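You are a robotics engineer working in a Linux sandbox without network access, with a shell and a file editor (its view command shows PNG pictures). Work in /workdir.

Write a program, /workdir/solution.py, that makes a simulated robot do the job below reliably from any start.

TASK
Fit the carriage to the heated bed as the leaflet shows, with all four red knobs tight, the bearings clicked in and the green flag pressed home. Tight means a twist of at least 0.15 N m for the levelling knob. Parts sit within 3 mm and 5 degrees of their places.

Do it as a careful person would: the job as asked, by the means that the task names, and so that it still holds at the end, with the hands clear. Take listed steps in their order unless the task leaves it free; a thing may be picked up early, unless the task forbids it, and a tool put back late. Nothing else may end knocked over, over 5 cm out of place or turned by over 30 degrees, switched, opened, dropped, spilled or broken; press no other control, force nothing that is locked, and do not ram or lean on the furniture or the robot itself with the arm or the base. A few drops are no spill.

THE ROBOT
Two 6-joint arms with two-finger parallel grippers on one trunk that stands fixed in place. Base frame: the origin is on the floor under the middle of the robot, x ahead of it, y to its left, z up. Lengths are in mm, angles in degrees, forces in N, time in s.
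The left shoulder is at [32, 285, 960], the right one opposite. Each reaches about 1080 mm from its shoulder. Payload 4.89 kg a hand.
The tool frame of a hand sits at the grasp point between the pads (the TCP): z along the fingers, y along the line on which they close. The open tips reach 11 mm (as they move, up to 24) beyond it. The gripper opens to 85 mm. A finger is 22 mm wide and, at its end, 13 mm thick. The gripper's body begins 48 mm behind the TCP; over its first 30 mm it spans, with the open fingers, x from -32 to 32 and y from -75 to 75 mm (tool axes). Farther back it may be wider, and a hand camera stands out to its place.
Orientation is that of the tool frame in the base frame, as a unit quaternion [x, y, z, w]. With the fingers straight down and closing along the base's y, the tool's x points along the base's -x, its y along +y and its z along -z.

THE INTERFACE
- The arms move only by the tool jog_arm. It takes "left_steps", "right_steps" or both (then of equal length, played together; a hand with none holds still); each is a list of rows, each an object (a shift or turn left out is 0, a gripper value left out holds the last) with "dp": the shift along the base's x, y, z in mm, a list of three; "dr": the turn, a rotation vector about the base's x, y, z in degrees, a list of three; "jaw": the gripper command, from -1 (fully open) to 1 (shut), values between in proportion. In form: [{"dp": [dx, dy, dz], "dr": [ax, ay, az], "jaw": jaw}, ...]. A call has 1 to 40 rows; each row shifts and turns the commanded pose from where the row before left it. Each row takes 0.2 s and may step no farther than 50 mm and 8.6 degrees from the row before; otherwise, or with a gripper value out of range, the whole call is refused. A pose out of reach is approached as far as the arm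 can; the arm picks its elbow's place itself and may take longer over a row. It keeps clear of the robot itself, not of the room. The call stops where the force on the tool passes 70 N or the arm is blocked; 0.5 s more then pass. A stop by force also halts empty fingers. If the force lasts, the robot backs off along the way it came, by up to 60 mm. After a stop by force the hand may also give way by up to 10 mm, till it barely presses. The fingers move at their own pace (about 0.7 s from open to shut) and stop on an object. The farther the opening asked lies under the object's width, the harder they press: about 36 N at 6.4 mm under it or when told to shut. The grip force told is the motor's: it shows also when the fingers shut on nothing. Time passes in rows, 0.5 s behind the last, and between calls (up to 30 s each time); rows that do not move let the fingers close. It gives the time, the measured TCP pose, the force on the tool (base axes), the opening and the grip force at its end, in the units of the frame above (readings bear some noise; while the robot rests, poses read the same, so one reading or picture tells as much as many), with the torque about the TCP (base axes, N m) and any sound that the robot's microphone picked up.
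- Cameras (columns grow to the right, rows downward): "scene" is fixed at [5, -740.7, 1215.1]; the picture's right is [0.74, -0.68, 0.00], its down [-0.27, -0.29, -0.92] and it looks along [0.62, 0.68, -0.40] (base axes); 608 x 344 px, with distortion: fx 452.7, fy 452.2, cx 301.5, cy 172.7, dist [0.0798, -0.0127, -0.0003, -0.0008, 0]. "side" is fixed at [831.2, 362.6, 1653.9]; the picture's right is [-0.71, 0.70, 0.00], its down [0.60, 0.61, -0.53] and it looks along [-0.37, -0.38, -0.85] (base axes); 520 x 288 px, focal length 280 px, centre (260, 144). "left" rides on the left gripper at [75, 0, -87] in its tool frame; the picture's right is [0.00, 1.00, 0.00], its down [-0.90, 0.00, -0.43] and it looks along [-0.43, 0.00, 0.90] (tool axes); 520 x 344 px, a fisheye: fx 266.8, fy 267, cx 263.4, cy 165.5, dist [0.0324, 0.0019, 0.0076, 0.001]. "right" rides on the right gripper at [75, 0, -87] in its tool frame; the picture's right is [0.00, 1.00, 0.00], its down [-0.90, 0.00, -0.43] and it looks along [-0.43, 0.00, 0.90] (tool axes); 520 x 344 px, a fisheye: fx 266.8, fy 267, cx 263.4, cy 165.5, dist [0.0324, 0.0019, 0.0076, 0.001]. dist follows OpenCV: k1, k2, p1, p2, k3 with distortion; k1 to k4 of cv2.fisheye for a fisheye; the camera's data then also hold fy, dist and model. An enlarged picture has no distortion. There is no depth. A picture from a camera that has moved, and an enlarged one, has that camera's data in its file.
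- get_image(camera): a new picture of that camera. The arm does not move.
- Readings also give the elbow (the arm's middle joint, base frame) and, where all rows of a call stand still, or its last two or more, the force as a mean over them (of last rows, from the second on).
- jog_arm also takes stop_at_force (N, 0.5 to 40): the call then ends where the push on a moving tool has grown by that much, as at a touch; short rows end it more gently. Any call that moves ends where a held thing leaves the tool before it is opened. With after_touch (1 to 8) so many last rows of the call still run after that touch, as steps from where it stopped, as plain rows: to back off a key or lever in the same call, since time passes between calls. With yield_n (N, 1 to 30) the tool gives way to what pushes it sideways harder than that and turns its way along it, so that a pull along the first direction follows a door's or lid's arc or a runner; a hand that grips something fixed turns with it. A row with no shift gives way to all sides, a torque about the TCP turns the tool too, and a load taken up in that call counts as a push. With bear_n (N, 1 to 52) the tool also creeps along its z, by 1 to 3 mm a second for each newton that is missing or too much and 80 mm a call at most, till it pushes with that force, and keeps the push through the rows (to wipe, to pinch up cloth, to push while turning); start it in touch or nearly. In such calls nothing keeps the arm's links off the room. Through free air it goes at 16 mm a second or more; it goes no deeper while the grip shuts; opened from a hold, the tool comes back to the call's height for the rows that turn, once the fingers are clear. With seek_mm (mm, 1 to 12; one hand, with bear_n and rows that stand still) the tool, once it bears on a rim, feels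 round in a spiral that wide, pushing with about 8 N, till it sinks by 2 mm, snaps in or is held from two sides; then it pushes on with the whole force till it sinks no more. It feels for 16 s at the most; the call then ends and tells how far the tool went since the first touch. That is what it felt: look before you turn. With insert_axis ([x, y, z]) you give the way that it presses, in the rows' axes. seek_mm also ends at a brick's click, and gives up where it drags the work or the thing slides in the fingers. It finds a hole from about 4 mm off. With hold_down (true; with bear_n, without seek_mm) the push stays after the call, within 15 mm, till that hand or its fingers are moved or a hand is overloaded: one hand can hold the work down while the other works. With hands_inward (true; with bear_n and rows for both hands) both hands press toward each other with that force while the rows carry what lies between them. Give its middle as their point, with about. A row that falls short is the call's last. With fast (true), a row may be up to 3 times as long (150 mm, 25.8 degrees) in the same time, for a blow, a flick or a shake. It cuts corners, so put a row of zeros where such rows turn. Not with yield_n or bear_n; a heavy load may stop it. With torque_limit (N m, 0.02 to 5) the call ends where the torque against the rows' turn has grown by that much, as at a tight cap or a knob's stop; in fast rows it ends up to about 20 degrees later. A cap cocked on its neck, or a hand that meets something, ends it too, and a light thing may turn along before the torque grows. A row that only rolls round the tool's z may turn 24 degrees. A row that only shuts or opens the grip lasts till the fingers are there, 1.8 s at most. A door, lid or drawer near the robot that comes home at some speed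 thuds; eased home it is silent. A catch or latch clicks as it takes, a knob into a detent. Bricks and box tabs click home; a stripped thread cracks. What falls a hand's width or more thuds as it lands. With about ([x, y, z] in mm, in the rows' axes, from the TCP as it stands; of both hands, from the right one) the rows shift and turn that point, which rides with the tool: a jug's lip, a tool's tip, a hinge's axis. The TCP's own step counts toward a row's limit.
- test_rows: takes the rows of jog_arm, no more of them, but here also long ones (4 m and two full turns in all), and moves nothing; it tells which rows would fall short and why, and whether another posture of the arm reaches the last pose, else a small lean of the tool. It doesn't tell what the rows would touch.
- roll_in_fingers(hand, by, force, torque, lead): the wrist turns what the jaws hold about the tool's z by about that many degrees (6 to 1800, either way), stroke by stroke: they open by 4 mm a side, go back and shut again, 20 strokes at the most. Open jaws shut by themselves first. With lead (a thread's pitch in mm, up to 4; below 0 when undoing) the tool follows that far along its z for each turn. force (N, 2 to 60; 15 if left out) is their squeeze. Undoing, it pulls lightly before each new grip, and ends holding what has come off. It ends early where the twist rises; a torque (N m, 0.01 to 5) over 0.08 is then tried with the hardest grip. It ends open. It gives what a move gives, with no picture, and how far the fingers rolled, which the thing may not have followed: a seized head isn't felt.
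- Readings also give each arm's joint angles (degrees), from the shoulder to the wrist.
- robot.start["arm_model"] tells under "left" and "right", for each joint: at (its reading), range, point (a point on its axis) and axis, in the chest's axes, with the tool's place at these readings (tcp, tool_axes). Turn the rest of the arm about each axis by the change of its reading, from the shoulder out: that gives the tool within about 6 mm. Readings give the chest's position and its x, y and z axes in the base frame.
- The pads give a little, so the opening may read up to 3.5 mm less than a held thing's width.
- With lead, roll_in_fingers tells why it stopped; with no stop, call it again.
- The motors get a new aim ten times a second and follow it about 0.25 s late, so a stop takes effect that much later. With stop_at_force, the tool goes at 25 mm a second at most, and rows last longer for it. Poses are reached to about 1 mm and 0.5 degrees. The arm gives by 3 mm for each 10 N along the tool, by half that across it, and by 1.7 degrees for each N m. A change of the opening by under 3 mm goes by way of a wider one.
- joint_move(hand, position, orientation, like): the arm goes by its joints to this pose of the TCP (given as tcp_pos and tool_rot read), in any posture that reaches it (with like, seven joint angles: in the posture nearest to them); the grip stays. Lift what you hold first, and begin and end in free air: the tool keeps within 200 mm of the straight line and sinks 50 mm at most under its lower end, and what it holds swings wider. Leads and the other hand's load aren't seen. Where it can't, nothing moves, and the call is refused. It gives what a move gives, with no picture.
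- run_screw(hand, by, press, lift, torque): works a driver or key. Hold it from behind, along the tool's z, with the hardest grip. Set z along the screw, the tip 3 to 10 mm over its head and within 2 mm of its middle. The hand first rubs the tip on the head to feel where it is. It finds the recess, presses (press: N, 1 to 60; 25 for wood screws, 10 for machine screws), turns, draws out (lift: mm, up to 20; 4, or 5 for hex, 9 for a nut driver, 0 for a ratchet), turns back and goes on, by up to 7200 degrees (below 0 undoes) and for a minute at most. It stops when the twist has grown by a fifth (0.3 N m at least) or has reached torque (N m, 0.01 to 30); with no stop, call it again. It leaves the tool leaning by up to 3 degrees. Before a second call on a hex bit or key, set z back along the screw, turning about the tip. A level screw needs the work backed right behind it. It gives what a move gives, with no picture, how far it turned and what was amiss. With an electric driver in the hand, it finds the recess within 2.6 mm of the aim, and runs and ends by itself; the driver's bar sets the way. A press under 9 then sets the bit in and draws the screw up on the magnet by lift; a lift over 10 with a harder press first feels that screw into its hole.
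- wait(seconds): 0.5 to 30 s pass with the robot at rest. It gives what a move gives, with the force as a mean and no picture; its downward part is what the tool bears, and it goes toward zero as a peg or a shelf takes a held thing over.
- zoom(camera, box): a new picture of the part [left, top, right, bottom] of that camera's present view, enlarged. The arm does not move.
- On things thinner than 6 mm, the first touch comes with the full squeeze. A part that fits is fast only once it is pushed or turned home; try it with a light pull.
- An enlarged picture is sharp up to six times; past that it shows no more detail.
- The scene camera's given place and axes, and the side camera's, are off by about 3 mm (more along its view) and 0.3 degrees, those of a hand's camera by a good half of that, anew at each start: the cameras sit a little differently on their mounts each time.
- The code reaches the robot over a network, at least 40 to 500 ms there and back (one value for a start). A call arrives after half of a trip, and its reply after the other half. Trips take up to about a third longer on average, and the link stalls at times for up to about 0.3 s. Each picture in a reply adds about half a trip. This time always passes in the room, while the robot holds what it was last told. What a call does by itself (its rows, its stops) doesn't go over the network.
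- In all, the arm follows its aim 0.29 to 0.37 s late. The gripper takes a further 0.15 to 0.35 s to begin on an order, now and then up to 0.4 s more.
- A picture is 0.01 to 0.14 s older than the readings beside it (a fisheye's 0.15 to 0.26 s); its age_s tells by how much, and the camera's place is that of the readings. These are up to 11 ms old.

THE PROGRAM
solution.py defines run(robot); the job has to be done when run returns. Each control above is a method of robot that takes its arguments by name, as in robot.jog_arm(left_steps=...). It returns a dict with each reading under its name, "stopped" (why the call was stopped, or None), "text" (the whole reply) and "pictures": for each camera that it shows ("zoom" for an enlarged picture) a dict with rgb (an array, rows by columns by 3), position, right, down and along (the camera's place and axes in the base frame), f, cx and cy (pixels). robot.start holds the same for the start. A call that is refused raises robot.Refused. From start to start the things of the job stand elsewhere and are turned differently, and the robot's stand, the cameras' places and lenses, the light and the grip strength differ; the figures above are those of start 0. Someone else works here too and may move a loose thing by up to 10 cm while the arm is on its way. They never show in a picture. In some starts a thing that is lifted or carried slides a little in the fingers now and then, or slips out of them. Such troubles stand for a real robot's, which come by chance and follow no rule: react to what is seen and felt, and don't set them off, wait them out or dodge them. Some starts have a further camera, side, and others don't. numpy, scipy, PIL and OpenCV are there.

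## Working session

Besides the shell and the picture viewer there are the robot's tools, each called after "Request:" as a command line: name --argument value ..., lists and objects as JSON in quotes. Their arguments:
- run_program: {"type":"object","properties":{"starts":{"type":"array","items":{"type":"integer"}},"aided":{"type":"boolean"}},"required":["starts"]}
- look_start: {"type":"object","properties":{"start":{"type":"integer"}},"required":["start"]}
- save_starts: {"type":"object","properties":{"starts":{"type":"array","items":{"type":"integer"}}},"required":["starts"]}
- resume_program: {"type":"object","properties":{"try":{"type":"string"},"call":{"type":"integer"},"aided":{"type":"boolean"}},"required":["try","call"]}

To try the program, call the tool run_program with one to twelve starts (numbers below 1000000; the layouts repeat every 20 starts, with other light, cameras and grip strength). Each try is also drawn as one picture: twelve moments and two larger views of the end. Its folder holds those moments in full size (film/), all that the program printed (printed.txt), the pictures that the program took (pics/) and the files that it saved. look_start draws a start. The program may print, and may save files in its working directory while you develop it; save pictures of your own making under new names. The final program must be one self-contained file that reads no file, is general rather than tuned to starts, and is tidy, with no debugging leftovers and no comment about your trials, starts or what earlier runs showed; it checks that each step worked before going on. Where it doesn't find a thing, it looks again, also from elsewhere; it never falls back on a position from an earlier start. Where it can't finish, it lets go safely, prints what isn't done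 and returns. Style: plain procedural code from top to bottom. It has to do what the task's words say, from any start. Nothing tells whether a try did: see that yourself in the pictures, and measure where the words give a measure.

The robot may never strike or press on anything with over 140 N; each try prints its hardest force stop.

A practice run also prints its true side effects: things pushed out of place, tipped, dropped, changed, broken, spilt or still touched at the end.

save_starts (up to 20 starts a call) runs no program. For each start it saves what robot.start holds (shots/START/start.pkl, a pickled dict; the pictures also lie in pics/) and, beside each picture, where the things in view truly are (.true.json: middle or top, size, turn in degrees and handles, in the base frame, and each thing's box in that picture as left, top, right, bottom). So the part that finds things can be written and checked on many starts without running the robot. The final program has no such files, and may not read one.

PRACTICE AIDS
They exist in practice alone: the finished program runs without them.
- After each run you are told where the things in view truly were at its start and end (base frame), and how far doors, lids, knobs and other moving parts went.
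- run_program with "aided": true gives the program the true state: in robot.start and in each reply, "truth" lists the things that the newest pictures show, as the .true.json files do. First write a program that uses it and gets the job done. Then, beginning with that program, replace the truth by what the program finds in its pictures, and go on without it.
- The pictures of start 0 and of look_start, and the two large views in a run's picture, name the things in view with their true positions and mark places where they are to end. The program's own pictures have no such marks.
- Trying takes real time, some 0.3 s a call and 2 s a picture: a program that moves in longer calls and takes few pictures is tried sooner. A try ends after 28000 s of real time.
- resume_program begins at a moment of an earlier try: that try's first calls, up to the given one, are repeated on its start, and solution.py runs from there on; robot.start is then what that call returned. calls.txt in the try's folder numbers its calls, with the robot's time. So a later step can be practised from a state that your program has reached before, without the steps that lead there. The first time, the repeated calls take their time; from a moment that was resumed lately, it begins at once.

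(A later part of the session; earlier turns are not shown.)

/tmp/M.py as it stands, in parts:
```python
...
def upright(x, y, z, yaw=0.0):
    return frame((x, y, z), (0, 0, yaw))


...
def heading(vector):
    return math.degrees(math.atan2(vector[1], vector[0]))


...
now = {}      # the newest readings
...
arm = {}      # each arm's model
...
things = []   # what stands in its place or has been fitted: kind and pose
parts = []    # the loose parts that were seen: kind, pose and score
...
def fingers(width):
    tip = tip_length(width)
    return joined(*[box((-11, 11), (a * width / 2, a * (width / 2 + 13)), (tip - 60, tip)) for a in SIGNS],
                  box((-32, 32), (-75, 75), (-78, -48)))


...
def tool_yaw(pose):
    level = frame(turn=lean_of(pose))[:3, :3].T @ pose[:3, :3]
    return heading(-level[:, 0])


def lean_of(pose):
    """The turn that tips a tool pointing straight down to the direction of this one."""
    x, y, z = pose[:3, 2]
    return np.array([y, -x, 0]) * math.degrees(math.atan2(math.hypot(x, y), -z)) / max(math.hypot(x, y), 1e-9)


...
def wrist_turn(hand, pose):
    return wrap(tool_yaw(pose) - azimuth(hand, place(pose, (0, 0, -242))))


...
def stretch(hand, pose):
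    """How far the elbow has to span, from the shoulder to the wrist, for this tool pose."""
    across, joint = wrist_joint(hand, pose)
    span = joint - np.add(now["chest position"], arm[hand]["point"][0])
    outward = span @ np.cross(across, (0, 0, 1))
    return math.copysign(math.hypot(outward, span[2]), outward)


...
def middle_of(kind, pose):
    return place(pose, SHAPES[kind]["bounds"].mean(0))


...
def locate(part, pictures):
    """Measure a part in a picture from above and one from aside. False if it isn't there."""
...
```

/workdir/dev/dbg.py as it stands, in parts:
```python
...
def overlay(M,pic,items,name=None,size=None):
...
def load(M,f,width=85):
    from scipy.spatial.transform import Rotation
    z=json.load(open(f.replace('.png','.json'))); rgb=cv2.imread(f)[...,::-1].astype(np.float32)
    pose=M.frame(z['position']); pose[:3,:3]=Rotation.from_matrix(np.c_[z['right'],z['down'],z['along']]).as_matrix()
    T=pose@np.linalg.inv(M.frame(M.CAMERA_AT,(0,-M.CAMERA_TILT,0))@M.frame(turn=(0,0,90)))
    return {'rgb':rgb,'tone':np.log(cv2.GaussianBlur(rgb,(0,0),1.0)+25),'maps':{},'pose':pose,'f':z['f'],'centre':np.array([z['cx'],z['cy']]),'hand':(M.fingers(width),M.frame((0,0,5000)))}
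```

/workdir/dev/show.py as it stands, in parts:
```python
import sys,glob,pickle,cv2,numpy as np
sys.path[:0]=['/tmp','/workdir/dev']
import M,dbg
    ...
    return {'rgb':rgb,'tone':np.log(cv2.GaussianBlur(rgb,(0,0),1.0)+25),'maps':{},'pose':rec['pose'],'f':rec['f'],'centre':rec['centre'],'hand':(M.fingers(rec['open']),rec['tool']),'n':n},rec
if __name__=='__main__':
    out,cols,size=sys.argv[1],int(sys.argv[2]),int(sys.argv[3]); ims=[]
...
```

Request:
run_program --starts '[60,61,62,63,64,65,66,67,68,69]' --aided true

```text
start 60: the program ran to its end; ended at 276 s after 91 calls; force stops 0; side effects: none; picture: runs/017_start60/film.png
truly, at the start (base frame, mm): strain relief middle [566.0, 245.0, 748.0], turned -90.0 degrees; short spacer middle [669.0, -127.0, 747.0], turned -117.0 degrees; long spacer middle [332.0, -199.0, 749.0], turned 62.0 degrees; long spacer middle [422.0, -113.0, 749.0], turned 120.0 degrees; long spacer middle [476.0, -297.0, 749.0], turned 11.0 degrees; bed carriage middle [435.0, 269.0, 751.0], turned 175.0 degrees; linear bearing middle [688.0, 281.0, 747.0], turned -78.0 degrees; linear bearing middle [613.0, -110.0, 747.0], turned 106.0 degrees; linear bearing middle [671.0, -15.0, 747.0], turned -84.0 degrees; levelling knob middle [383.0, -188.0, 745.0], turned 18.0 degrees; levelling knob middle [402.0, -267.0, 745.0], turned 31.0 degrees; levelling knob middle [491.0, -191.0, 745.0], turned 167.0 degrees; levelling knob middle [598.0, -298.0, 745.0], turned -42.0 degrees; end stop flag middle [624.0, 83.0, 766.0], turned -165.0 degrees; bearing rest middle [620.0, 125.0, 749.0], turned -90.0 degrees; heated bed middle [445.0, 20.0, 761.0], turned -90.0 degrees
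truly, at the end (base frame, mm): strain relief middle [566.0, 245.0, 748.0], turned -90.0 degrees; short spacer middle [669.0, -127.0, 747.0], turned -117.0 degrees; long spacer middle [332.0, -199.0, 749.0], turned 62.0 degrees; long spacer middle [422.0, -113.0, 749.0], turned 120.0 degrees; long spacer middle [476.0, -297.0, 749.0], turned 11.0 degrees; bed carriage middle [435.0, 269.0, 751.0], turned 175.0 degrees; linear bearing middle [688.0, 281.0, 747.0], turned -78.0 degrees; linear bearing middle [613.0, -110.0, 747.0], turned 106.0 degrees; linear bearing middle [671.0, -15.0, 747.0], turned -84.0 degrees; levelling knob middle [383.0, -188.0, 745.0], turned 18.0 degrees; levelling knob middle [402.0, -267.0, 745.0], turned 31.0 degrees; levelling knob middle [491.0, -191.0, 745.0], turned 167.0 degrees; levelling knob middle [598.0, -298.0, 745.0], turned -42.0 degrees; end stop flag middle [624.0, 83.0, 766.0], turned -165.0 degrees; bed leaflet middle [828.0, 2.0, 873.0], turned -81.0 degrees; bearing rest middle [620.0, 125.0, 749.0], turned -90.0 degrees
None

start 61: the program ran to its end; ended at 225 s after 87 calls; force stops 0; side effects: none; picture: runs/017_start61/film.png
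truly, at the start (base frame, mm): strain relief middle [559.0, -298.0, 748.0], turned -60.0 degrees; short spacer middle [334.0, -208.0, 747.0], turned 41.0 degrees; long spacer middle [723.0, -333.0, 749.0], turned 64.0 degrees; long spacer middle [363.0, -246.0, 749.0], turned 92.0 degrees; long spacer middle [681.0, 22.0, 749.0], turned -178.0 degrees; bed carriage middle [436.0, 226.0, 751.0], turned -89.0 degrees; linear bearing middle [763.0, 179.0, 747.0], turned 52.0 degrees; linear bearing middle [670.0, 242.0, 747.0], turned -83.0 degrees; linear bearing middle [566.0, 147.0, 747.0], turned -10.0 degrees; levelling knob middle [487.0, -231.0, 745.0], turned 77.0 degrees; levelling knob middle [630.0, -253.0, 745.0], turned 67.0 degrees; levelling knob middle [351.0, -308.0, 745.0], turned 2.0 degrees; levelling knob middle [391.0, -182.0, 745.0], turned 155.0 degrees; end stop flag middle [588.0, -131.0, 758.0], turned -166.0 degrees; bearing rest middle [620.0, 75.0, 749.0], turned -90.0 degrees; heated bed middle [445.0, -30.0, 761.0], turned -90.0 degrees
truly, at the end (base frame, mm): strain relief middle [559.0, -298.0, 748.0], turned -60.0 degrees; short spacer middle [334.0, -208.0, 747.0], turned 41.0 degrees; long spacer middle [723.0, -333.0, 749.0], turned 64.0 degrees; long spacer middle [363.0, -246.0, 749.0], turned 92.0 degrees; long spacer middle [681.0, 22.0, 749.0], turned -178.0 degrees; bed carriage middle [436.0, 226.0, 751.0], turned -89.0 degrees; linear bearing middle [763.0, 179.0, 747.0], turned 52.0 degrees; linear bearing middle [670.0, 242.0, 747.0], turned -83.0 degrees; linear bearing middle [566.0, 147.0, 747.0], turned -10.0 degrees; levelling knob middle [487.0, -231.0, 745.0], turned 77.0 degrees; levelling knob middle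 [630.0, -253.0, 745.0], turned 67.0 degrees; levelling knob middle [351.0, -308.0, 745.0], turned 2.0 degrees; levelling knob middle [391.0, -182.0, 745.0], turned 155.0 degrees; end stop flag middle [588.0, -131.0, 758.0], turned -166.0 degrees; bearing rest middle [620.0, 75.0, 749.0], turned -90.0 degrees; bed leaflet middle [809.0, -94.0, 873.0], turned -89.0 degrees
None

start 62: the program ran to its end; ended at 233 s after 89 calls; force stops 0; side effects: none; picture: runs/017_start62/film.png
truly, at the start (base frame, mm): strain relief middle [711.0, -160.0, 748.0], turned -174.0 degrees; short spacer middle [542.0, 3.0, 747.0], turned -31.0 degrees; long spacer middle [275.0, -231.0, 749.0], turned -117.0 degrees; long spacer middle [428.0, -77.0, 749.0], turned -115.0 degrees; long spacer middle [285.0, -137.0, 749.0], turned 2.0 degrees; bed carriage middle [394.0, 331.0, 751.0], turned 179.0 degrees; linear bearing middle [629.0, -92.0, 747.0], turned 143.0 degrees; linear bearing middle [600.0, 388.0, 747.0], turned -25.0 degrees; linear bearing middle [470.0, -131.0, 747.0], turned -104.0 degrees; levelling knob middle [551.0, -52.0, 745.0], turned -172.0 degrees; levelling knob middle [338.0, -111.0, 745.0], turned -115.0 degrees; levelling knob middle [559.0, -141.0, 745.0], turned -106.0 degrees; levelling knob middle [424.0, -234.0, 745.0], turned -36.0 degrees; end stop flag middle [626.0, 290.0, 758.0], turned -109.0 degrees; bearing rest middle [570.0, 175.0, 749.0], turned -90.0 degrees; bed leaflet middle [755.0, 179.0, 873.0], turned -91.0 degrees
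truly, at the end (base frame, mm): strain relief middle [711.0, -160.0, 748.0], turned -174.0 degrees; short spacer middle [542.0, 3.0, 747.0], turned -31.0 degrees; long spacer middle [275.0, -231.0, 749.0], turned -117.0 degrees; long spacer middle [428.0, -77.0, 749.0], turned -115.0 degrees; long spacer middle [285.0, -137.0, 749.0], turned 2.0 degrees; bed carriage middle [394.0, 331.0, 751.0], turned 179.0 degrees; linear bearing middle [629.0, -92.0, 747.0], turned 143.0 degrees; linear bearing middle [600.0, 388.0, 747.0], turned -25.0 degrees; linear bearing middle [470.0, -131.0, 747.0], turned -104.0 degrees; levelling knob middle [551.0, -52.0, 745.0], turned -172.0 degrees; levelling knob middle [338.0, -111.0, 745.0], turned -115.0 degrees; levelling knob middle [559.0, -141.0, 745.0], turned -106.0 degrees; levelling knob middle [424.0, -234.0, 745.0], turned -36.0 degrees; end stop flag middle [626.0, 290.0, 758.0], turned -109.0 degrees; bearing rest middle [570.0, 175.0, 749.0], turned -90.0 degrees; heated bed middle [395.0, 70.0, 761.0], turned -90.0 degrees
None

start 63: the program ran to its end; ended at 210 s after 91 calls; force stops 0; side effects: none; picture: runs/017_start63/film.png
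truly, at the start (base frame, mm): strain relief middle [558.0, -140.0, 748.0], turned -177.0 degrees; short spacer middle [492.0, -155.0, 747.0], turned 6.0 degrees; long spacer middle [282.0, -337.0, 749.0], turned 69.0 degrees; long spacer middle [413.0, -366.0, 749.0], turned -167.0 degrees; long spacer middle [533.0, -218.0, 749.0], turned -29.0 degrees; bed carriage middle [325.0, 197.0, 751.0], turned -98.0 degrees; linear bearing middle [475.0, 15.0, 747.0], turned 105.0 degrees; linear bearing middle [585.0, 146.0, 747.0], turned 21.0 degrees; linear bearing middle [407.0, -242.0, 747.0], turned 83.0 degrees; levelling knob middle [252.0, -213.0, 745.0], turned -100.0 degrees; levelling knob middle [318.0, -180.0, 745.0], turned -96.0 degrees; levelling knob middle [527.0, -320.0, 745.0], turned 64.0 degrees; levelling knob middle [433.0, -314.0, 745.0], turned 23.0 degrees; end stop flag middle [598.0, 199.0, 758.0], turned -105.0 degrees; bearing rest middle [520.0, 75.0, 749.0], turned -90.0 degrees; bed leaflet middle [705.0, -138.0, 873.0], turned -92.0 degrees
truly, at the end (base frame, mm): strain relief middle [558.0, -140.0, 748.0], turned -177.0 degrees; short spacer middle [492.0, -155.0, 747.0], turned 6.0 degrees; long spacer middle [282.0, -337.0, 749.0], turned 69.0 degrees; long spacer middle [413.0, -366.0, 749.0], turned -167.0 degrees; long spacer middle [533.0, -218.0, 749.0], turned -29.0 degrees; bed carriage middle [325.0, 197.0, 751.0], turned -98.0 degrees; linear bearing middle [475.0, 15.0, 747.0], turned 105.0 degrees; linear bearing middle [585.0, 146.0, 747.0], turned 21.0 degrees; linear bearing middle [407.0, -242.0, 747.0], turned 83.0 degrees; levelling knob middle [252.0, -213.0, 745.0], turned -100.0 degrees; levelling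 knob middle [318.0, -180.0, 745.0], turned -96.0 degrees; levelling knob middle [527.0, -320.0, 745.0], turned 64.0 degrees; levelling knob middle [433.0, -314.0, 745.0], turned 23.0 degrees; end stop flag middle [598.0, 199.0, 758.0], turned -105.0 degrees; bearing rest middle [520.0, 75.0, 749.0], turned -90.0 degrees; heated bed middle [345.0, -30.0, 761.0], turned -90.0 degrees
None

start 64: the program ran to its end; ended at 229 s after 90 calls; force stops 0; side effects: none; picture: runs/017_start64/film.png
truly, at the start (base frame, mm): strain relief middle [506.0, -115.0, 748.0], turned 11.0 degrees; short spacer middle [427.0, -254.0, 747.0], turned 150.0 degrees; long spacer middle [232.0, -329.0, 749.0], turned 45.0 degrees; long spacer middle [439.0, -180.0, 749.0], turned -148.0 degrees; long spacer middle [224.0, -371.0, 749.0], turned 69.0 degrees; bed carriage middle [351.0, 228.0, 751.0], turned 20.0 degrees; linear bearing middle [656.0, 208.0, 747.0], turned 142.0 degrees; linear bearing middle [472.0, 70.0, 747.0], turned 86.0 degrees; linear bearing middle [456.0, -21.0, 747.0], turned -80.0 degrees; levelling knob middle [253.0, -232.0, 745.0], turned -1.0 degrees; levelling knob middle [503.0, -183.0, 745.0], turned -107.0 degrees; levelling knob middle [342.0, -253.0, 745.0], turned -74.0 degrees; levelling knob middle [324.0, -336.0, 745.0], turned 44.0 degrees; end stop flag middle [550.0, -251.0, 758.0], turned 67.0 degrees; bearing rest middle [534.0, 87.0, 749.0], turned -89.0 degrees; bed leaflet middle [711.0, -137.0, 873.0], turned -101.0 degrees
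truly, at the end (base frame, mm): strain relief middle [506.0, -115.0, 748.0], turned 11.0 degrees; short spacer middle [427.0, -254.0, 747.0], turned 150.0 degrees; long spacer middle [232.0, -329.0, 749.0], turned 45.0 degrees; long spacer middle [439.0, -180.0, 749.0], turned -148.0 degrees; long spacer middle [224.0, -371.0, 749.0], turned 69.0 degrees; bed carriage middle [351.0, 228.0, 751.0], turned 20.0 degrees; linear bearing middle [656.0, 208.0, 747.0], turned 142.0 degrees; linear bearing middle [472.0, 70.0, 747.0], turned 86.0 degrees; linear bearing middle [456.0, -21.0, 747.0], turned -80.0 degrees; levelling knob middle [253.0, -232.0, 745.0], turned -1.0 degrees; levelling knob middle [503.0, -183.0, 745.0], turned -107.0 degrees; levelling knob middle [342.0, -253.0, 745.0], turned -74.0 degrees; levelling knob middle [324.0, -336.0, 745.0], turned 44.0 degrees; end stop flag middle [550.0, -251.0, 758.0], turned 67.0 degrees; bridge pillar middle [438.0, 630.0, 764.0], turned 90.0 degrees; bridge pillar middle [438.0, 590.0, 764.0], turned 90.0 degrees
None

start 65: the program ran to its end; ended at 232 s after 88 calls; force stops 0; side effects: none; picture: runs/017_start65/film.png
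truly, at the start (base frame, mm): strain relief middle [578.0, -196.0, 748.0], turned -96.0 degrees; short spacer middle [213.0, -224.0, 747.0], turned 146.0 degrees; long spacer middle [365.0, -292.0, 749.0], turned 69.0 degrees; long spacer middle [302.0, -252.0, 749.0], turned -98.0 degrees; long spacer middle [481.0, -209.0, 749.0], turned -92.0 degrees; bed carriage middle [349.0, 184.0, 751.0], turned 79.0 degrees; linear bearing middle [479.0, -9.0, 747.0], turned -68.0 degrees; linear bearing middle [589.0, 181.0, 748.0], turned -25.0 degrees; linear bearing middle [488.0, -124.0, 747.0], turned -37.0 degrees; levelling knob middle [446.0, -290.0, 745.0], turned -70.0 degrees; levelling knob middle [291.0, -308.0, 745.0], turned -55.0 degrees; levelling knob middle [519.0, -315.0, 745.0], turned -157.0 degrees; levelling knob middle [387.0, -376.0, 745.0], turned 130.0 degrees; end stop flag middle [542.0, 201.0, 758.0], turned 61.0 degrees; bearing rest middle [546.0, 23.0, 749.0], turned -82.0 degrees; heated bed middle [345.0, -80.0, 761.0], turned -90.0 degrees
truly, at the end (base frame, mm): strain relief middle [578.0, -196.0, 748.0], turned -96.0 degrees; short spacer middle [213.0, -224.0, 747.0], turned 146.0 degrees; long spacer middle [365.0, -292.0, 749.0], turned 69.0 degrees; long spacer middle [302.0, -252.0, 749.0], turned -98.0 degrees; long spacer middle [481.0, -209.0, 749.0], turned -92.0 degrees; bed carriage middle [349.0, 184.0, 751.0], turned 79.0 degrees; linear bearing middle [479.0, -9.0, 747.0], turned -68.0 degrees; linear bearing middle [589.0, 181.0, 748.0], turned -25.0 degrees; linear bearing middle [488.0, -124.0, 747.0], turned -37.0 degrees; levelling knob middle [446.0, -290.0, 745.0], turned -70.0 degrees; levelling knob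 middle [291.0, -308.0, 745.0], turned -55.0 degrees; levelling knob middle [519.0, -315.0, 745.0], turned -157.0 degrees; levelling knob middle [387.0, -376.0, 745.0], turned 130.0 degrees; end stop flag middle [542.0, 201.0, 758.0], turned 61.0 degrees; heated bed middle [345.0, -80.0, 761.0], turned -90.0 degrees; bearing rest middle [546.0, 23.0, 749.0], turned -82.0 degrees
None

start 66: the program ran to its end; ended at 225 s after 85 calls; force stops 0; side effects: none; picture: runs/017_start66/film.png
truly, at the start (base frame, mm): strain relief middle [520.0, -49.0, 748.0], turned 171.0 degrees; short spacer middle [622.0, -59.0, 747.0], turned -136.0 degrees; long spacer middle [516.0, -148.0, 749.0], turned -32.0 degrees; long spacer middle [562.0, -158.0, 749.0], turned -129.0 degrees; long spacer middle [669.0, -63.0, 749.0], turned -62.0 degrees; bed carriage middle [813.0, 350.0, 751.0], turned -48.0 degrees; linear bearing middle [735.0, 45.0, 747.0], turned -138.0 degrees; linear bearing middle [722.0, -48.0, 747.0], turned -171.0 degrees; linear bearing middle [946.0, 277.0, 747.0], turned -11.0 degrees; levelling knob middle [597.0, -117.0, 745.0], turned 135.0 degrees; levelling knob middle [491.0, 77.0, 745.0], turned 151.0 degrees; levelling knob middle [405.0, -13.0, 745.0], turned -46.0 degrees; levelling knob middle [571.0, -12.0, 745.0], turned 33.0 degrees; end stop flag middle [582.0, -219.0, 758.0], turned 150.0 degrees; heated bed middle [647.0, 159.0, 761.0], turned -135.0 degrees; bed leaflet middle [880.0, -142.0, 873.0], turned -143.0 degrees
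truly, at the end (base frame, mm): strain relief middle [520.0, -49.0, 748.0], turned 171.0 degrees; short spacer middle [622.0, -59.0, 747.0], turned -136.0 degrees; long spacer middle [516.0, -148.0, 749.0], turned -32.0 degrees; long spacer middle [562.0, -158.0, 749.0], turned -129.0 degrees; long spacer middle [669.0, -63.0, 749.0], turned -62.0 degrees; bed carriage middle [813.0, 350.0, 751.0], turned -48.0 degrees; linear bearing middle [735.0, 45.0, 747.0], turned -138.0 degrees; linear bearing middle [722.0, -48.0, 747.0], turned -171.0 degrees; linear bearing middle [946.0, 277.0, 747.0], turned -11.0 degrees; levelling knob middle [597.0, -117.0, 745.0], turned 135.0 degrees; levelling knob middle [491.0, 77.0, 745.0], turned 151.0 degrees; levelling knob middle [405.0, -13.0, 745.0], turned -46.0 degrees; levelling knob middle [571.0, -12.0, 745.0], turned 33.0 degrees; end stop flag middle [582.0, -219.0, 758.0], turned 150.0 degrees; bed leaflet middle [880.0, -142.0, 873.0], turned -143.0 degrees; bearing rest middle [845.0, 109.0, 749.0], turned -135.0 degrees
None

start 67: the program ran to its end; ended at 228 s after 89 calls; force stops 0; side effects: none; picture: runs/017_start67/film.png
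truly, at the start (base frame, mm): strain relief middle [672.0, -218.0, 748.0], turned 7.0 degrees; short spacer middle [479.0, -228.0, 747.0], turned -123.0 degrees; long spacer middle [488.0, -66.0, 749.0], turned -11.0 degrees; long spacer middle [517.0, -132.0, 749.0], turned 93.0 degrees; long spacer middle [582.0, -49.0, 749.0], turned 69.0 degrees; bed carriage middle [424.0, 328.0, 751.0], turned 45.0 degrees; linear bearing middle [666.0, 260.0, 747.0], turned 125.0 degrees; linear bearing middle [584.0, 270.0, 747.0], turned 107.0 degrees; linear bearing middle [579.0, 159.0, 750.0], turned 140.0 degrees; levelling knob middle [458.0, -132.0, 745.0], turned -45.0 degrees; levelling knob middle [355.0, -192.0, 745.0], turned 139.0 degrees; levelling knob middle [672.0, -162.0, 745.0], turned -108.0 degrees; levelling knob middle [655.0, -12.0, 745.0], turned -91.0 degrees; end stop flag middle [632.0, 163.0, 764.0], turned -172.0 degrees; bearing rest middle [620.0, 175.0, 749.0], turned -90.0 degrees; heated bed middle [445.0, 70.0, 761.0], turned -90.0 degrees
truly, at the end (base frame, mm): strain relief middle [672.0, -218.0, 748.0], turned 7.0 degrees; short spacer middle [479.0, -228.0, 747.0], turned -123.0 degrees; long spacer middle [488.0, -66.0, 749.0], turned -11.0 degrees; long spacer middle [517.0, -132.0, 749.0], turned 93.0 degrees; long spacer middle [582.0, -49.0, 749.0], turned 69.0 degrees; bed carriage middle [424.0, 328.0, 751.0], turned 45.0 degrees; linear bearing middle [666.0, 260.0, 747.0], turned 125.0 degrees; linear bearing middle [584.0, 270.0, 747.0], turned 107.0 degrees; linear bearing middle [579.0, 159.0, 750.0], turned 140.0 degrees; levelling knob middle [458.0, -132.0, 745.0], turned -45.0 degrees; levelling knob middle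 [355.0, -192.0, 745.0], turned 139.0 degrees; levelling knob middle [672.0, -162.0, 745.0], turned -108.0 degrees; levelling knob middle [655.0, -12.0, 745.0], turned -91.0 degrees; end stop flag middle [632.0, 163.0, 764.0], turned -172.0 degrees; bearing rest middle [620.0, 175.0, 749.0], turned -90.0 degrees; heated bed middle [445.0, 70.0, 761.0], turned -90.0 degrees
None

start 68: the program ran to its end; ended at 257 s after 90 calls; force stops 0; side effects: none; picture: runs/017_start68/film.png
truly, at the start (base frame, mm): strain relief middle [562.0, -161.0, 748.0], turned 76.0 degrees; short spacer middle [441.0, -109.0, 747.0], turned 22.0 degrees; long spacer middle [486.0, -162.0, 749.0], turned 3.0 degrees; long spacer middle [542.0, -93.0, 749.0], turned 42.0 degrees; long spacer middle [609.0, -70.0, 749.0], turned -143.0 degrees; bed carriage middle [740.0, 264.0, 751.0], turned 31.0 degrees; linear bearing middle [708.0, -6.0, 754.0], turned -44.0 degrees; linear bearing middle [944.0, 125.0, 747.0], turned -143.0 degrees; linear bearing middle [801.0, 123.0, 747.0], turned -136.0 degrees; levelling knob middle [400.0, -63.0, 745.0], turned -123.0 degrees; levelling knob middle [442.0, -223.0, 745.0], turned 75.0 degrees; levelling knob middle [470.0, -18.0, 745.0], turned 69.0 degrees; levelling knob middle [350.0, 4.0, 745.0], turned 144.0 degrees; end stop flag middle [525.0, -122.0, 758.0], turned 52.0 degrees; heated bed middle [576.0, 88.0, 761.0], turned -135.0 degrees; bearing rest middle [762.0, 15.0, 749.0], turned -136.0 degrees
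truly, at the end (base frame, mm): strain relief middle [562.0, -161.0, 748.0], turned 76.0 degrees; short spacer middle [441.0, -109.0, 747.0], turned 22.0 degrees; long spacer middle [486.0, -162.0, 749.0], turned 3.0 degrees; long spacer middle [542.0, -93.0, 749.0], turned 42.0 degrees; long spacer middle [609.0, -70.0, 749.0], turned -143.0 degrees; bed carriage middle [740.0, 264.0, 751.0], turned 31.0 degrees; linear bearing middle [708.0, -6.0, 754.0], turned -44.0 degrees; linear bearing middle [944.0, 125.0, 747.0], turned -143.0 degrees; linear bearing middle [801.0, 123.0, 747.0], turned -136.0 degrees; levelling knob middle [400.0, -63.0, 745.0], turned -123.0 degrees; levelling knob middle [442.0, -223.0, 745.0], turned 75.0 degrees; levelling knob middle [470.0, -18.0, 745.0], turned 69.0 degrees; levelling knob middle [350.0, 4.0, 745.0], turned 144.0 degrees; end stop flag middle [525.0, -122.0, 758.0], turned 52.0 degrees; bearing rest middle [762.0, 15.0, 749.0], turned -136.0 degrees; heated bed middle [576.0, 88.0, 761.0], turned -135.0 degrees
None

start 69: the program ran to its end; ended at 201 s after 87 calls; force stops 0; side effects: none; picture: runs/017_start69/film.png
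truly, at the start (base frame, mm): strain relief middle [624.0, -106.0, 748.0], turned 178.0 degrees; short spacer middle [619.0, -24.0, 747.0], turned 67.0 degrees; long spacer middle [355.0, -73.0, 749.0], turned 98.0 degrees; long spacer middle [319.0, 84.0, 749.0], turned 99.0 degrees; long spacer middle [532.0, -69.0, 749.0], turned 79.0 degrees; bed carriage middle [428.0, 335.0, 751.0], turned -87.0 degrees; linear bearing middle [503.0, 215.0, 747.0], turned -3.0 degrees; linear bearing middle [662.0, 59.0, 747.0], turned 100.0 degrees; linear bearing middle [560.0, 272.0, 747.0], turned 116.0 degrees; levelling knob middle [523.0, -172.0, 745.0], turned 158.0 degrees; levelling knob middle [623.0, -163.0, 745.0], turned -53.0 degrees; levelling knob middle [449.0, -111.0, 745.0], turned -162.0 degrees; levelling knob middle [353.0, -164.0, 745.0], turned 177.0 degrees; end stop flag middle [692.0, -40.0, 758.0], turned 88.0 degrees; bed leaflet middle [794.0, 195.0, 873.0], turned -90.0 degrees; bearing rest middle [620.0, 175.0, 749.0], turned -90.0 degrees
truly, at the end (base frame, mm): strain relief middle [624.0, -106.0, 748.0], turned 178.0 degrees; short spacer middle [619.0, -24.0, 747.0], turned 67.0 degrees; long spacer middle [355.0, -73.0, 749.0], turned 98.0 degrees; long spacer middle [319.0, 84.0, 749.0], turned 99.0 degrees; long spacer middle [532.0, -69.0, 749.0], turned 79.0 degrees; bed carriage middle [428.0, 335.0, 751.0], turned -87.0 degrees; linear bearing middle [503.0, 215.0, 747.0], turned -3.0 degrees; linear bearing middle [662.0, 59.0, 747.0], turned 100.0 degrees; linear bearing middle [560.0, 272.0, 747.0], turned 116.0 degrees; levelling knob middle [523.0, -172.0, 745.0], turned 158.0 degrees; levelling knob middle [623.0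, -163.0, 745.0], turned -53.0 degrees; levelling knob middle [449.0, -111.0, 745.0], turned -162.0 degrees; levelling knob middle [353.0, -164.0, 745.0], turned 177.0 degrees; end stop flag middle [692.0, -40.0, 758.0], turned 88.0 degrees; bearing rest middle [620.0, 175.0, 749.0], turned -90.0 degrees; heated bed middle [445.0, 70.0, 761.0], turned -90.0 degrees
None
```

```bash
cd /workdir; cat > /tmp/l.py <<'EOF'
import sys,glob,pickle,cv2,numpy as np,time
sys.path[:0]=['/tmp','/workdir/dev']
import M,dbg
NAME={'bearing':'linear bearing','knob':'levelling knob','flag':'end stop flag','carriage':'bed carriage'}
def full(p):
    rgb=cv2.imdecode(p['jpg'],1).astype(np.float32)
    return {**p,'rgb':rgb,'tone':np.log(cv2.GaussianBlur(rgb,(0,0),1.0)+25),'maps':{},'hand':(M.fingers(85),p['tool'])}
def cases(kinds):
    for f in sorted(glob.glob('/workdir/runs/*/locate.pkl')):
        d=pickle.load(open(f,'rb')); M.things[:]=d['things']; M.parts[:]=d['parts']
        for i,l in enumerate(d['looks']):
            k=l['part']['kind']
            if k not in kinds or not l['pics']: continue
            ts=[t for t in l['truth'] if NAME.get(k,k) in str(t.get('name'))]
            m=M.middle_of(k,l['part']['pose'])
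            t=min(ts,key=lambda t:np.linalg.norm(np.array(t['middle'])-m)) if ts else None
            yield f.split('/')[-2][-2:]+f':{i}',l['part'],[full(p) for p in l['pics']],t
if __name__=='__main__':
    ims=[]
    for name,part,pics,t in cases(sys.argv[1].split(',')):
        k=part['kind']; t0=time.time(); ok=M.locate(part,pics); T=part['pose']; m=M.middle_of(k,T)
        e=m-np.array(t['middle']); ax=T[:3,2]
        turn=[v for kk,v in t.items() if 'turn' in kk][0]
        if k=='bearing':
            h=M.heading(ax); e=M.upright(0,0,0,-h)[:3,:3]@e; extra=f"yaw {(h-turn+45)%90-45:5.1f} tilt {np.degrees(np.arcsin(ax[2])):5.1f}"
        else: extra=f"tilt {np.degrees(np.arccos(min(1,abs(ax[2])))):5.1f}"
        print(name,k,ok,np.round(e,1),extra,'z',t['middle'][2],getattr(M,'DBG',''),f'{time.time()-t0:.1f}s',flush=True)
        for p in pics:
            im=dbg.overlay(M,p,[(k,T)]); s=260/max(im.shape[:2]); im=cv2.resize(im,None,fx=s,fy=s,interpolation=cv2.INTER_AREA)
            c=np.zeros((260,260,3),np.uint8); c[:im.shape[0],:im.shape[1]]=im[:260,:260]; cv2.putText(c,name,(2,12),0,0.45,(0,255,255),1); ims.append(c)
    while len(ims)%6: ims.append(ims[0]*0)
    for j in range(0,len(ims),30):
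        cv2.imwrite(f'/tmp/l{j//30}.png',np.vstack([np.hstack(ims[i:i+6]) for i in range(j,min(j+30,len(ims)),6)]))
EOF
python3 -c "
import pickle; d=pickle.load(open('runs/017_start60/locate.pkl','rb')); print(d['looks'][-1]['truth'][:2])"; timeout 500 python3 -u /tmp/l.py bearing
```

```text
[{'name': 'strain relief', 'centre': [566.0, 245.0, 748.0], 'size': [42.0, 26.0, 16.0], 'yaw': -90.0, 'tilt': 0, 'foot_top_z': [740.0, 756.0]}, {'name': 'short spacer', 'centre': [669.0, -127.0, 747.0], 'size': [16.0, 16.0, 14.0], 'yaw': -117.0, 'tilt': 0, 'foot_top_z': [740.0, 754.0]}]Traceback (most recent call last):
  File "/tmp/l.py", line 20, in <module>
    for name,part,pics,t in cases(sys.argv[1].split(',')):
                            ~~~~~^^^^^^^^^^^^^^^^^^^^^^^^
  File "/tmp/l.py", line 16, in cases
    t=min(ts,key=lambda t:np.linalg.norm(np.array(t['middle'])-m)) if ts else None
      ~~~^^^^^^^^^^^^^^^^^^^^^^^^^^^^^^^^^^^^^^^^^^^^^^^^^^^^^^^^^
  File "/tmp/l.py", line 16, in <lambda>
    t=min(ts,key=lambda t:np.linalg.norm(np.array(t['middle'])-m)) if ts else None
                                                  ~^^^^^^^^^^
KeyError: 'middle'
```

```bash
cd /workdir; sed -i "s/t\['middle'\]/t['centre']/g; s/turn=\[v for kk,v in t.items() if 'turn' in kk\]\[0\]/turn=t['yaw']/; s/'z',t\['centre'\]\[2\]/'z',t['centre'][2],'T',t['tilt']/" /tmp/l.py; timeout 500 python3 -u /tmp/l.py bearing
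```

```text
60:7 bearing True [-0.9 -0.7  0.6] yaw   1.1 tilt  -0.0 z 747.0 T 0  0.4s
60:8 bearing True [-0.3  0.7  0.6] yaw  -1.7 tilt   0.0 z 747.0 T 0  0.4s
60:9 bearing True [-0.7 -1.6  0.6] yaw   2.1 tilt  -0.0 z 747.0 T 0  0.4s
61:7 bearing True [-0.8 -0.4  1.1] yaw  -0.2 tilt  -0.0 z 747.0 T 0  0.4s
61:8 bearing True [ 0.6 -2.2  1.1] yaw   0.7 tilt  -0.0 z 747.0 T 0  0.4s
61:9 bearing True [1.  2.  1.1] yaw   0.9 tilt   0.0 z 747.0 T 0  0.4s
62:7 bearing True [ 1.  -5.2 -0.1] yaw   1.0 tilt  -0.0 z 747.0 T 0  0.4s
62:8 bearing True [ 0.7 -3.8 -0.1] yaw  -0.6 tilt  -0.0 z 747.0 T 0  0.4s
62:9 bearing True [-0.1 -0.8 -0.1] yaw   0.4 tilt  -0.0 z 747.0 T 0  0.4s
63:7 bearing True [-0.8  1.8  0.6] yaw  -0.2 tilt  -0.0 z 747.0 T 0  0.4s
63:8 bearing False [-1.3 -2.6  0.6] yaw   0.3 tilt  -0.0 z 747.0 T 0  0.1s
63:9 bearing False [-0.2  0.6  0.6] yaw   0.2 tilt  -0.0 z 747.0 T 0  0.2s
64:7 bearing True [ 0.9 -0.7  1. ] yaw  -3.2 tilt   0.0 z 747.0 T 0  0.4s
64:8 bearing True [ 0.1 -1.8  1. ] yaw   0.2 tilt  -0.0 z 747.0 T 82  0.4s
64:9 bearing True [-0.1 -1.4  1. ] yaw  -0.5 tilt  -0.0 z 747.0 T 0  0.4s
65:7 bearing False [-0.2  0.7  0.3] yaw   0.7 tilt   0.0 z 747.0 T 0  0.1s
65:8 bearing True [-0.8  5.9  0.3] yaw  -0.3 tilt   0.0 z 747.0 T 0  0.4s
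65:9 bearing False [ 0.3 -1.9 -0.7] yaw   0.9 tilt  -0.0 z 748.0 T 61  0.1s
66:7 bearing True [-0.7 -3.2  0.2] yaw   3.2 tilt   0.0 z 747.0 T 0  0.4s
66:8 bearing True [-0.2  1.4  0.2] yaw  -1.8 tilt  -0.0 z 747.0 T 0  0.4s
66:9 bearing True [-0.1 -2.6  0.2] yaw   0.1 tilt  -0.0 z 747.0 T 0  0.4s
67:7 bearing True [0.6 0.1 0.7] yaw   1.3 tilt   0.0 z 747.0 T 0  0.4s
67:8 bearing True [ 0.4 -1.3  0.7] yaw   0.0 tilt   0.0 z 747.0 T 0  0.4s
67:9 bearing True [ 0.6 -1.4  1.1] yaw   5.2 tilt  -9.3 z 750.0 T 87  0.4s
68:7 bearing True [ 1.  -0.  -1.4] yaw  -2.9 tilt  -9.5 z 754.0 T 17  0.4s
68:8 bearing True [-0.2 -1.7  0.8] yaw   0.4 tilt  -0.0 z 747.0 T 0  0.4s
68:9 bearing True [ 1.1 -3.8  0.8] yaw  -1.4 tilt  -0.0 z 747.0 T 0  0.4s
69:7 bearing True [ 0.6 -2.3  0.7] yaw   0.7 tilt   0.0 z 747.0 T 0  0.4s
69:8 bearing True [0.8 0.3 0.7] yaw   0.4 tilt   0.0 z 747.0 T 0  0.4s
69:9 bearing True [-1.7 -2.1  0.7] yaw  -2.2 tilt  -0.0 z 747.0 T 0  0.4s
```

View /tmp/l0.png

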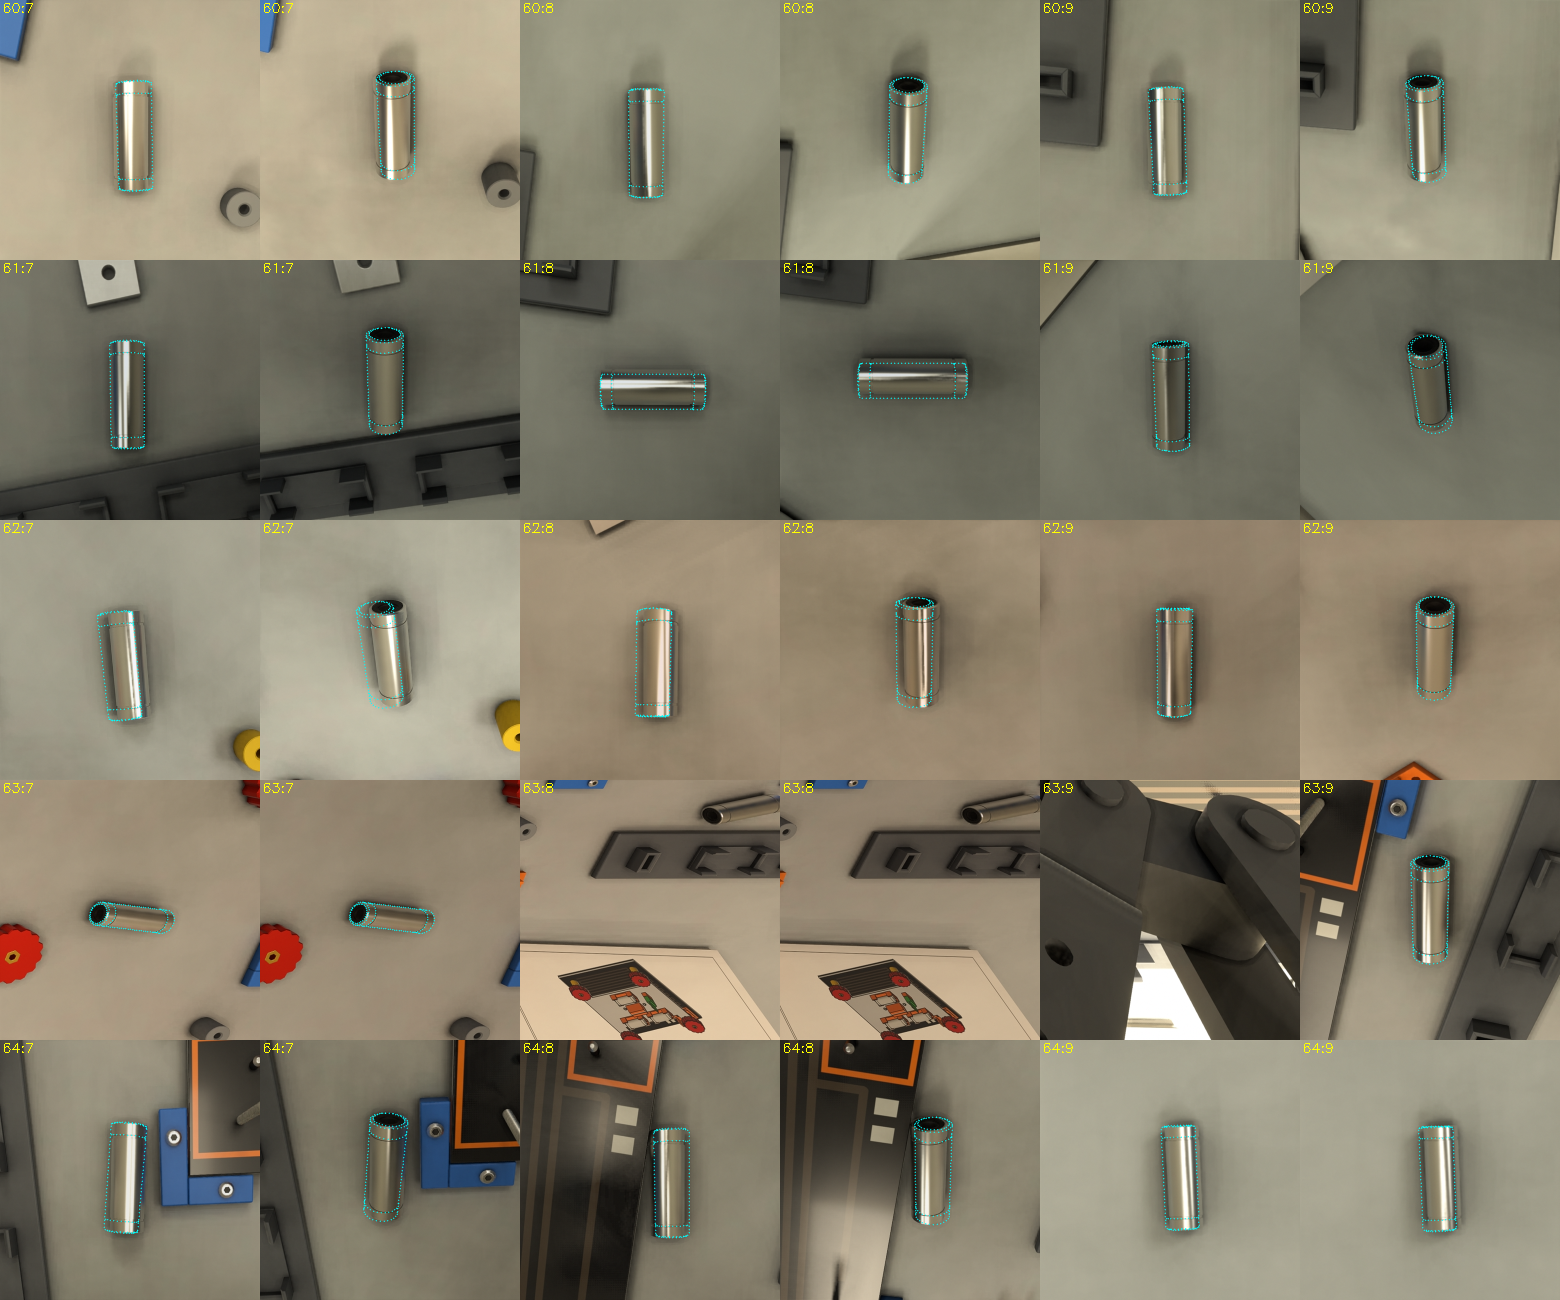

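```bash
cd /workdir; cat > /tmp/l2.py <<'EOF'
import sys; sys.path[:0]=['/tmp']
from l import *
st=pickle.load(open(glob.glob('/workdir/shots/*/start.pkl')[0],'rb'))
for h in M.HANDS: M.arm[h]=st['arm_model'][h]
M.now.update({k:v for k,v in st.items() if k!='pictures'})
for name,part,pics,t in cases(list(M.COUNTS)):
    m=M.middle_of(part['kind'],part['pose'])
    sl=[np.degrees(np.arccos((p['pose'][2,3]-m[2])/np.linalg.norm(p['pose'][:3,3]-m))) for p in pics]
    d=[np.linalg.norm(p['pose'][:3,3]-m) for p in pics]
    ang=np.degrees(np.arccos(np.dot(*[(p['pose'][:3,3]-m)/x for p,x in zip(pics,d)])))
    if abs(ang-30)>3:
        print(name,part['kind'],m.round(),np.round(sl),np.round(d),round(ang))
        for p in pics:
            T=p['tool']; print('    ',T[:3,3].round(),'yaw',round(M.tool_yaw(T)),'lean',M.lean_of(T).round(),[(round(M.stretch(h,T)),round(M.wrist_turn(h,T))) for h in M.HANDS])
print(st['arm_model']['right'])
EOF
python3 /tmp/l2.py; tail -32 runs/017_start63/calls.txt
```

```text
63:2 knob [ 251. -213.  746.] [ 2. 25.] [185. 186.] 25
     [ 307. -210.  831.] yaw 0 lean [-0. 12.  0.] [(596, 54), (274, -13)]
     [ 249. -214.  830.] yaw 0 lean [-0. -1.  0.] [(557, 62), (180, -19)]
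63:3 strain relief [ 557. -140.  748.] [53. 53.] [711. 711.] 0
     [ 330. -618. 1090.] yaw -1 lean [-0. -0.  0.] [(1033, 68), (425, 59)]
     [ 330. -618. 1090.] yaw -1 lean [-0. -0.  0.] [(1033, 68), (425, 59)]
63:4 long spacer [ 281. -337.  749.] [45. 45.] [233. 233.] 0
     [ 249. -215.  830.] yaw 0 lean [-0. -1.  0.] [(559, 62), (180, -19)]
     [ 249. -215.  830.] yaw 0 lean [-0. -1.  0.] [(559, 62), (181, -19)]
63:5 flag [596. 199. 758.] [65. 65.] [982. 982.] 0
     [ 329. -620. 1090.] yaw 0 lean [-0. -0.  0.] [(1035, 68), (426, 60)]
     [ 329. -620. 1090.] yaw 0 lean [-0. -0.  0.] [(1035, 68), (426, 60)]
63:6 short spacer [ 491. -156.  747.] [51. 51.] [676. 676.] 0
     [ 329. -620. 1090.] yaw 0 lean [-0. -0.  0.] [(1035, 68), (426, 60)]
     [ 329. -620. 1090.] yaw 0 lean [-0. -0.  0.] [(1035, 68), (426, 60)]
63:7 bearing [ 406. -242.  748.] [44. 44.] [592. 592.] 0
     [ 329. -620. 1090.] yaw 0 lean [-0. -0.  0.] [(1035, 68), (426, 60)]
     [ 329. -620. 1090.] yaw 0 lean [-0. -0.  0.] [(1035, 68), (426, 60)]
63:8 bearing [585. 143. 748.] [63. 63.] [937. 937.] 0
     [ 329. -620. 1090.] yaw 0 lean [-0. -0.  0.] [(1035, 68), (426, 60)]
     [ 329. -620. 1090.] yaw 0 lean [-0. -0.  0.] [(1035, 68), (426, 60)]
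63:9 bearing [474.  15. 748.] [66. 30.] [413. 187.] 81
     [ 249. -215.  830.] yaw 0 lean [-0. -1.  0.] [(559, 62), (181, -19)]
     [473.  30. 828.] yaw -75 lean [-3. -1.  0.] [(453, -46), (516, -111)]
64:4 long spacer [ 232. -329.  749.] [0. 0.] [325. 325.] 0
     [ 285. -329.  976.] yaw 0 lean [-0. 12.  0.] [(735, 60), (316, 9)]
     [ 285. -328.  975.] yaw 0 lean [-0. 12.  0.] [(734, 60), (316, 9)]
64:9 bearing [659. 210. 748.] [3. 4.] [444. 443.] 1
     [ 608.  223. 1090.] yaw 139 lean [ -7. -10.   0.] [(544, 143), (816, 95)]
     [ 613.  221. 1090.] yaw 140 lean [-6. -9.  0.] [(555, 144), (817, 97)]
65:6 short spacer [ 212. -225.  747.] [ 1. 11.] [172. 170.] 10
     [ 267. -226.  818.] yaw 0 lean [-0. 12.  0.] [(592, 57), (227, -12)]
     [ 246. -227.  819.] yaw 0 lean [0. 7. 0.] [(579, 61), (192, -14)]
65:7 bearing [478.  -9. 747.] [66. 66.] [406. 406.] 0
     [ 246. -227.  821.] yaw 0 lean [0. 7. 0.] [(579, 61), (193, -14)]
     [ 246. -227.  821.] yaw 0 lean [0. 7. 0.] [(579, 61), (193, -14)]
65:8 bearing [ 489. -123.  747.] [52. 52.] [698. 698.] 0
     [ 333. -620. 1089.] yaw 0 lean [-0. -0.  0.] [(1036, 68), (427, 60)]
     [ 333. -620. 1089.] yaw 0 lean [-0. -0.  0.] [(1036, 68), (427, 60)]
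65:9 bearing [590. 183. 747.] [64. 64.] [970. 970.] 0
     [ 333. -620. 1089.] yaw 0 lean [-0. -0.  0.] [(1036, 68), (427, 60)]
     [ 333. -620. 1089.] yaw 0 lean [-0. -0.  0.] [(1036, 68), (427, 60)]
68:7 bearing [709.  -5. 748.] [ 7. 30.] [446. 189.] 23
     [ 722.   -0. 1091.] yaw -40 lean [8. 8. 0.] [(817, -17), (781, -60)]
     [698.   3. 828.] yaw -44 lean [-2. -2.  0.] [(646, -21), (661, -68)]
{'at': [-30.93, -3.37, 0.0, 117.96, 114.6, 89.98, -30.94], 'range': [[-170.0, 170.0], [-95.0, 112.0], [0.0, 0.0], [2.0, 164.0], [-66.0, 273.0], [-170.0, 170.0], [-175.0, 175.0]], 'point': [[60.0, -420.0, 0.0], [130.9, -301.6, 0.0], [130.9, -301.6, 0.0], [42.2, -401.2, 424.3], [347.9, -584.4, 261.2], [413.2, -475.4, 261.2], [499.0, -526.8, 161.2]], 'axis': [[0.0, 0.0, 1.0], [0.514, 0.8578, 0.0], [0.0, 0.0, 0.0], [0.514, 0.8578, 0.0], [-0.514, -0.8578, 0.0], [-0.8578, 0.514, -0.0003], [0.0004, 0.0001, -1.0]], 'slides': [False, False, False, False, False, False, False], 'tcp': [499.1, -526.8, 19.1], 'tool_axes': [[-1.0, -0.0001, -0.0004], [-0.0001, 1.0, 0.0001], [0.0004, 0.0001, -1.0]]}
60 173.2 s jog_arm
61 174.7 s jog_arm
62 175.0 s zoom
63 176.8 s jog_arm
64 177.1 s zoom
65 179.6 s jog_arm
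66 181.1 s jog_arm
67 181.4 s zoom
68 183.1 s jog_arm
69 183.4 s zoom
70 184.8 s jog_arm
71 186.4 s jog_arm
72 186.7 s zoom
73 188.5 s jog_arm
74 188.8 s zoom
75 190.5 s jog_arm
76 190.8 s zoom
77 192.6 s jog_arm
78 192.8 s zoom
79 194.6 s jog_arm
80 194.9 s zoom
81 196.6 s jog_arm
82 196.9 s zoom
83 198.7 s jog_arm
84 199.0 s zoom
85 200.7 s jog_arm
86 201.0 s zoom
87 203.5 s jog_arm
88 204.7 s jog_arm
89 204.9 s zoom
90 209.3 s jog_arm
91 209.6 s zoom
```

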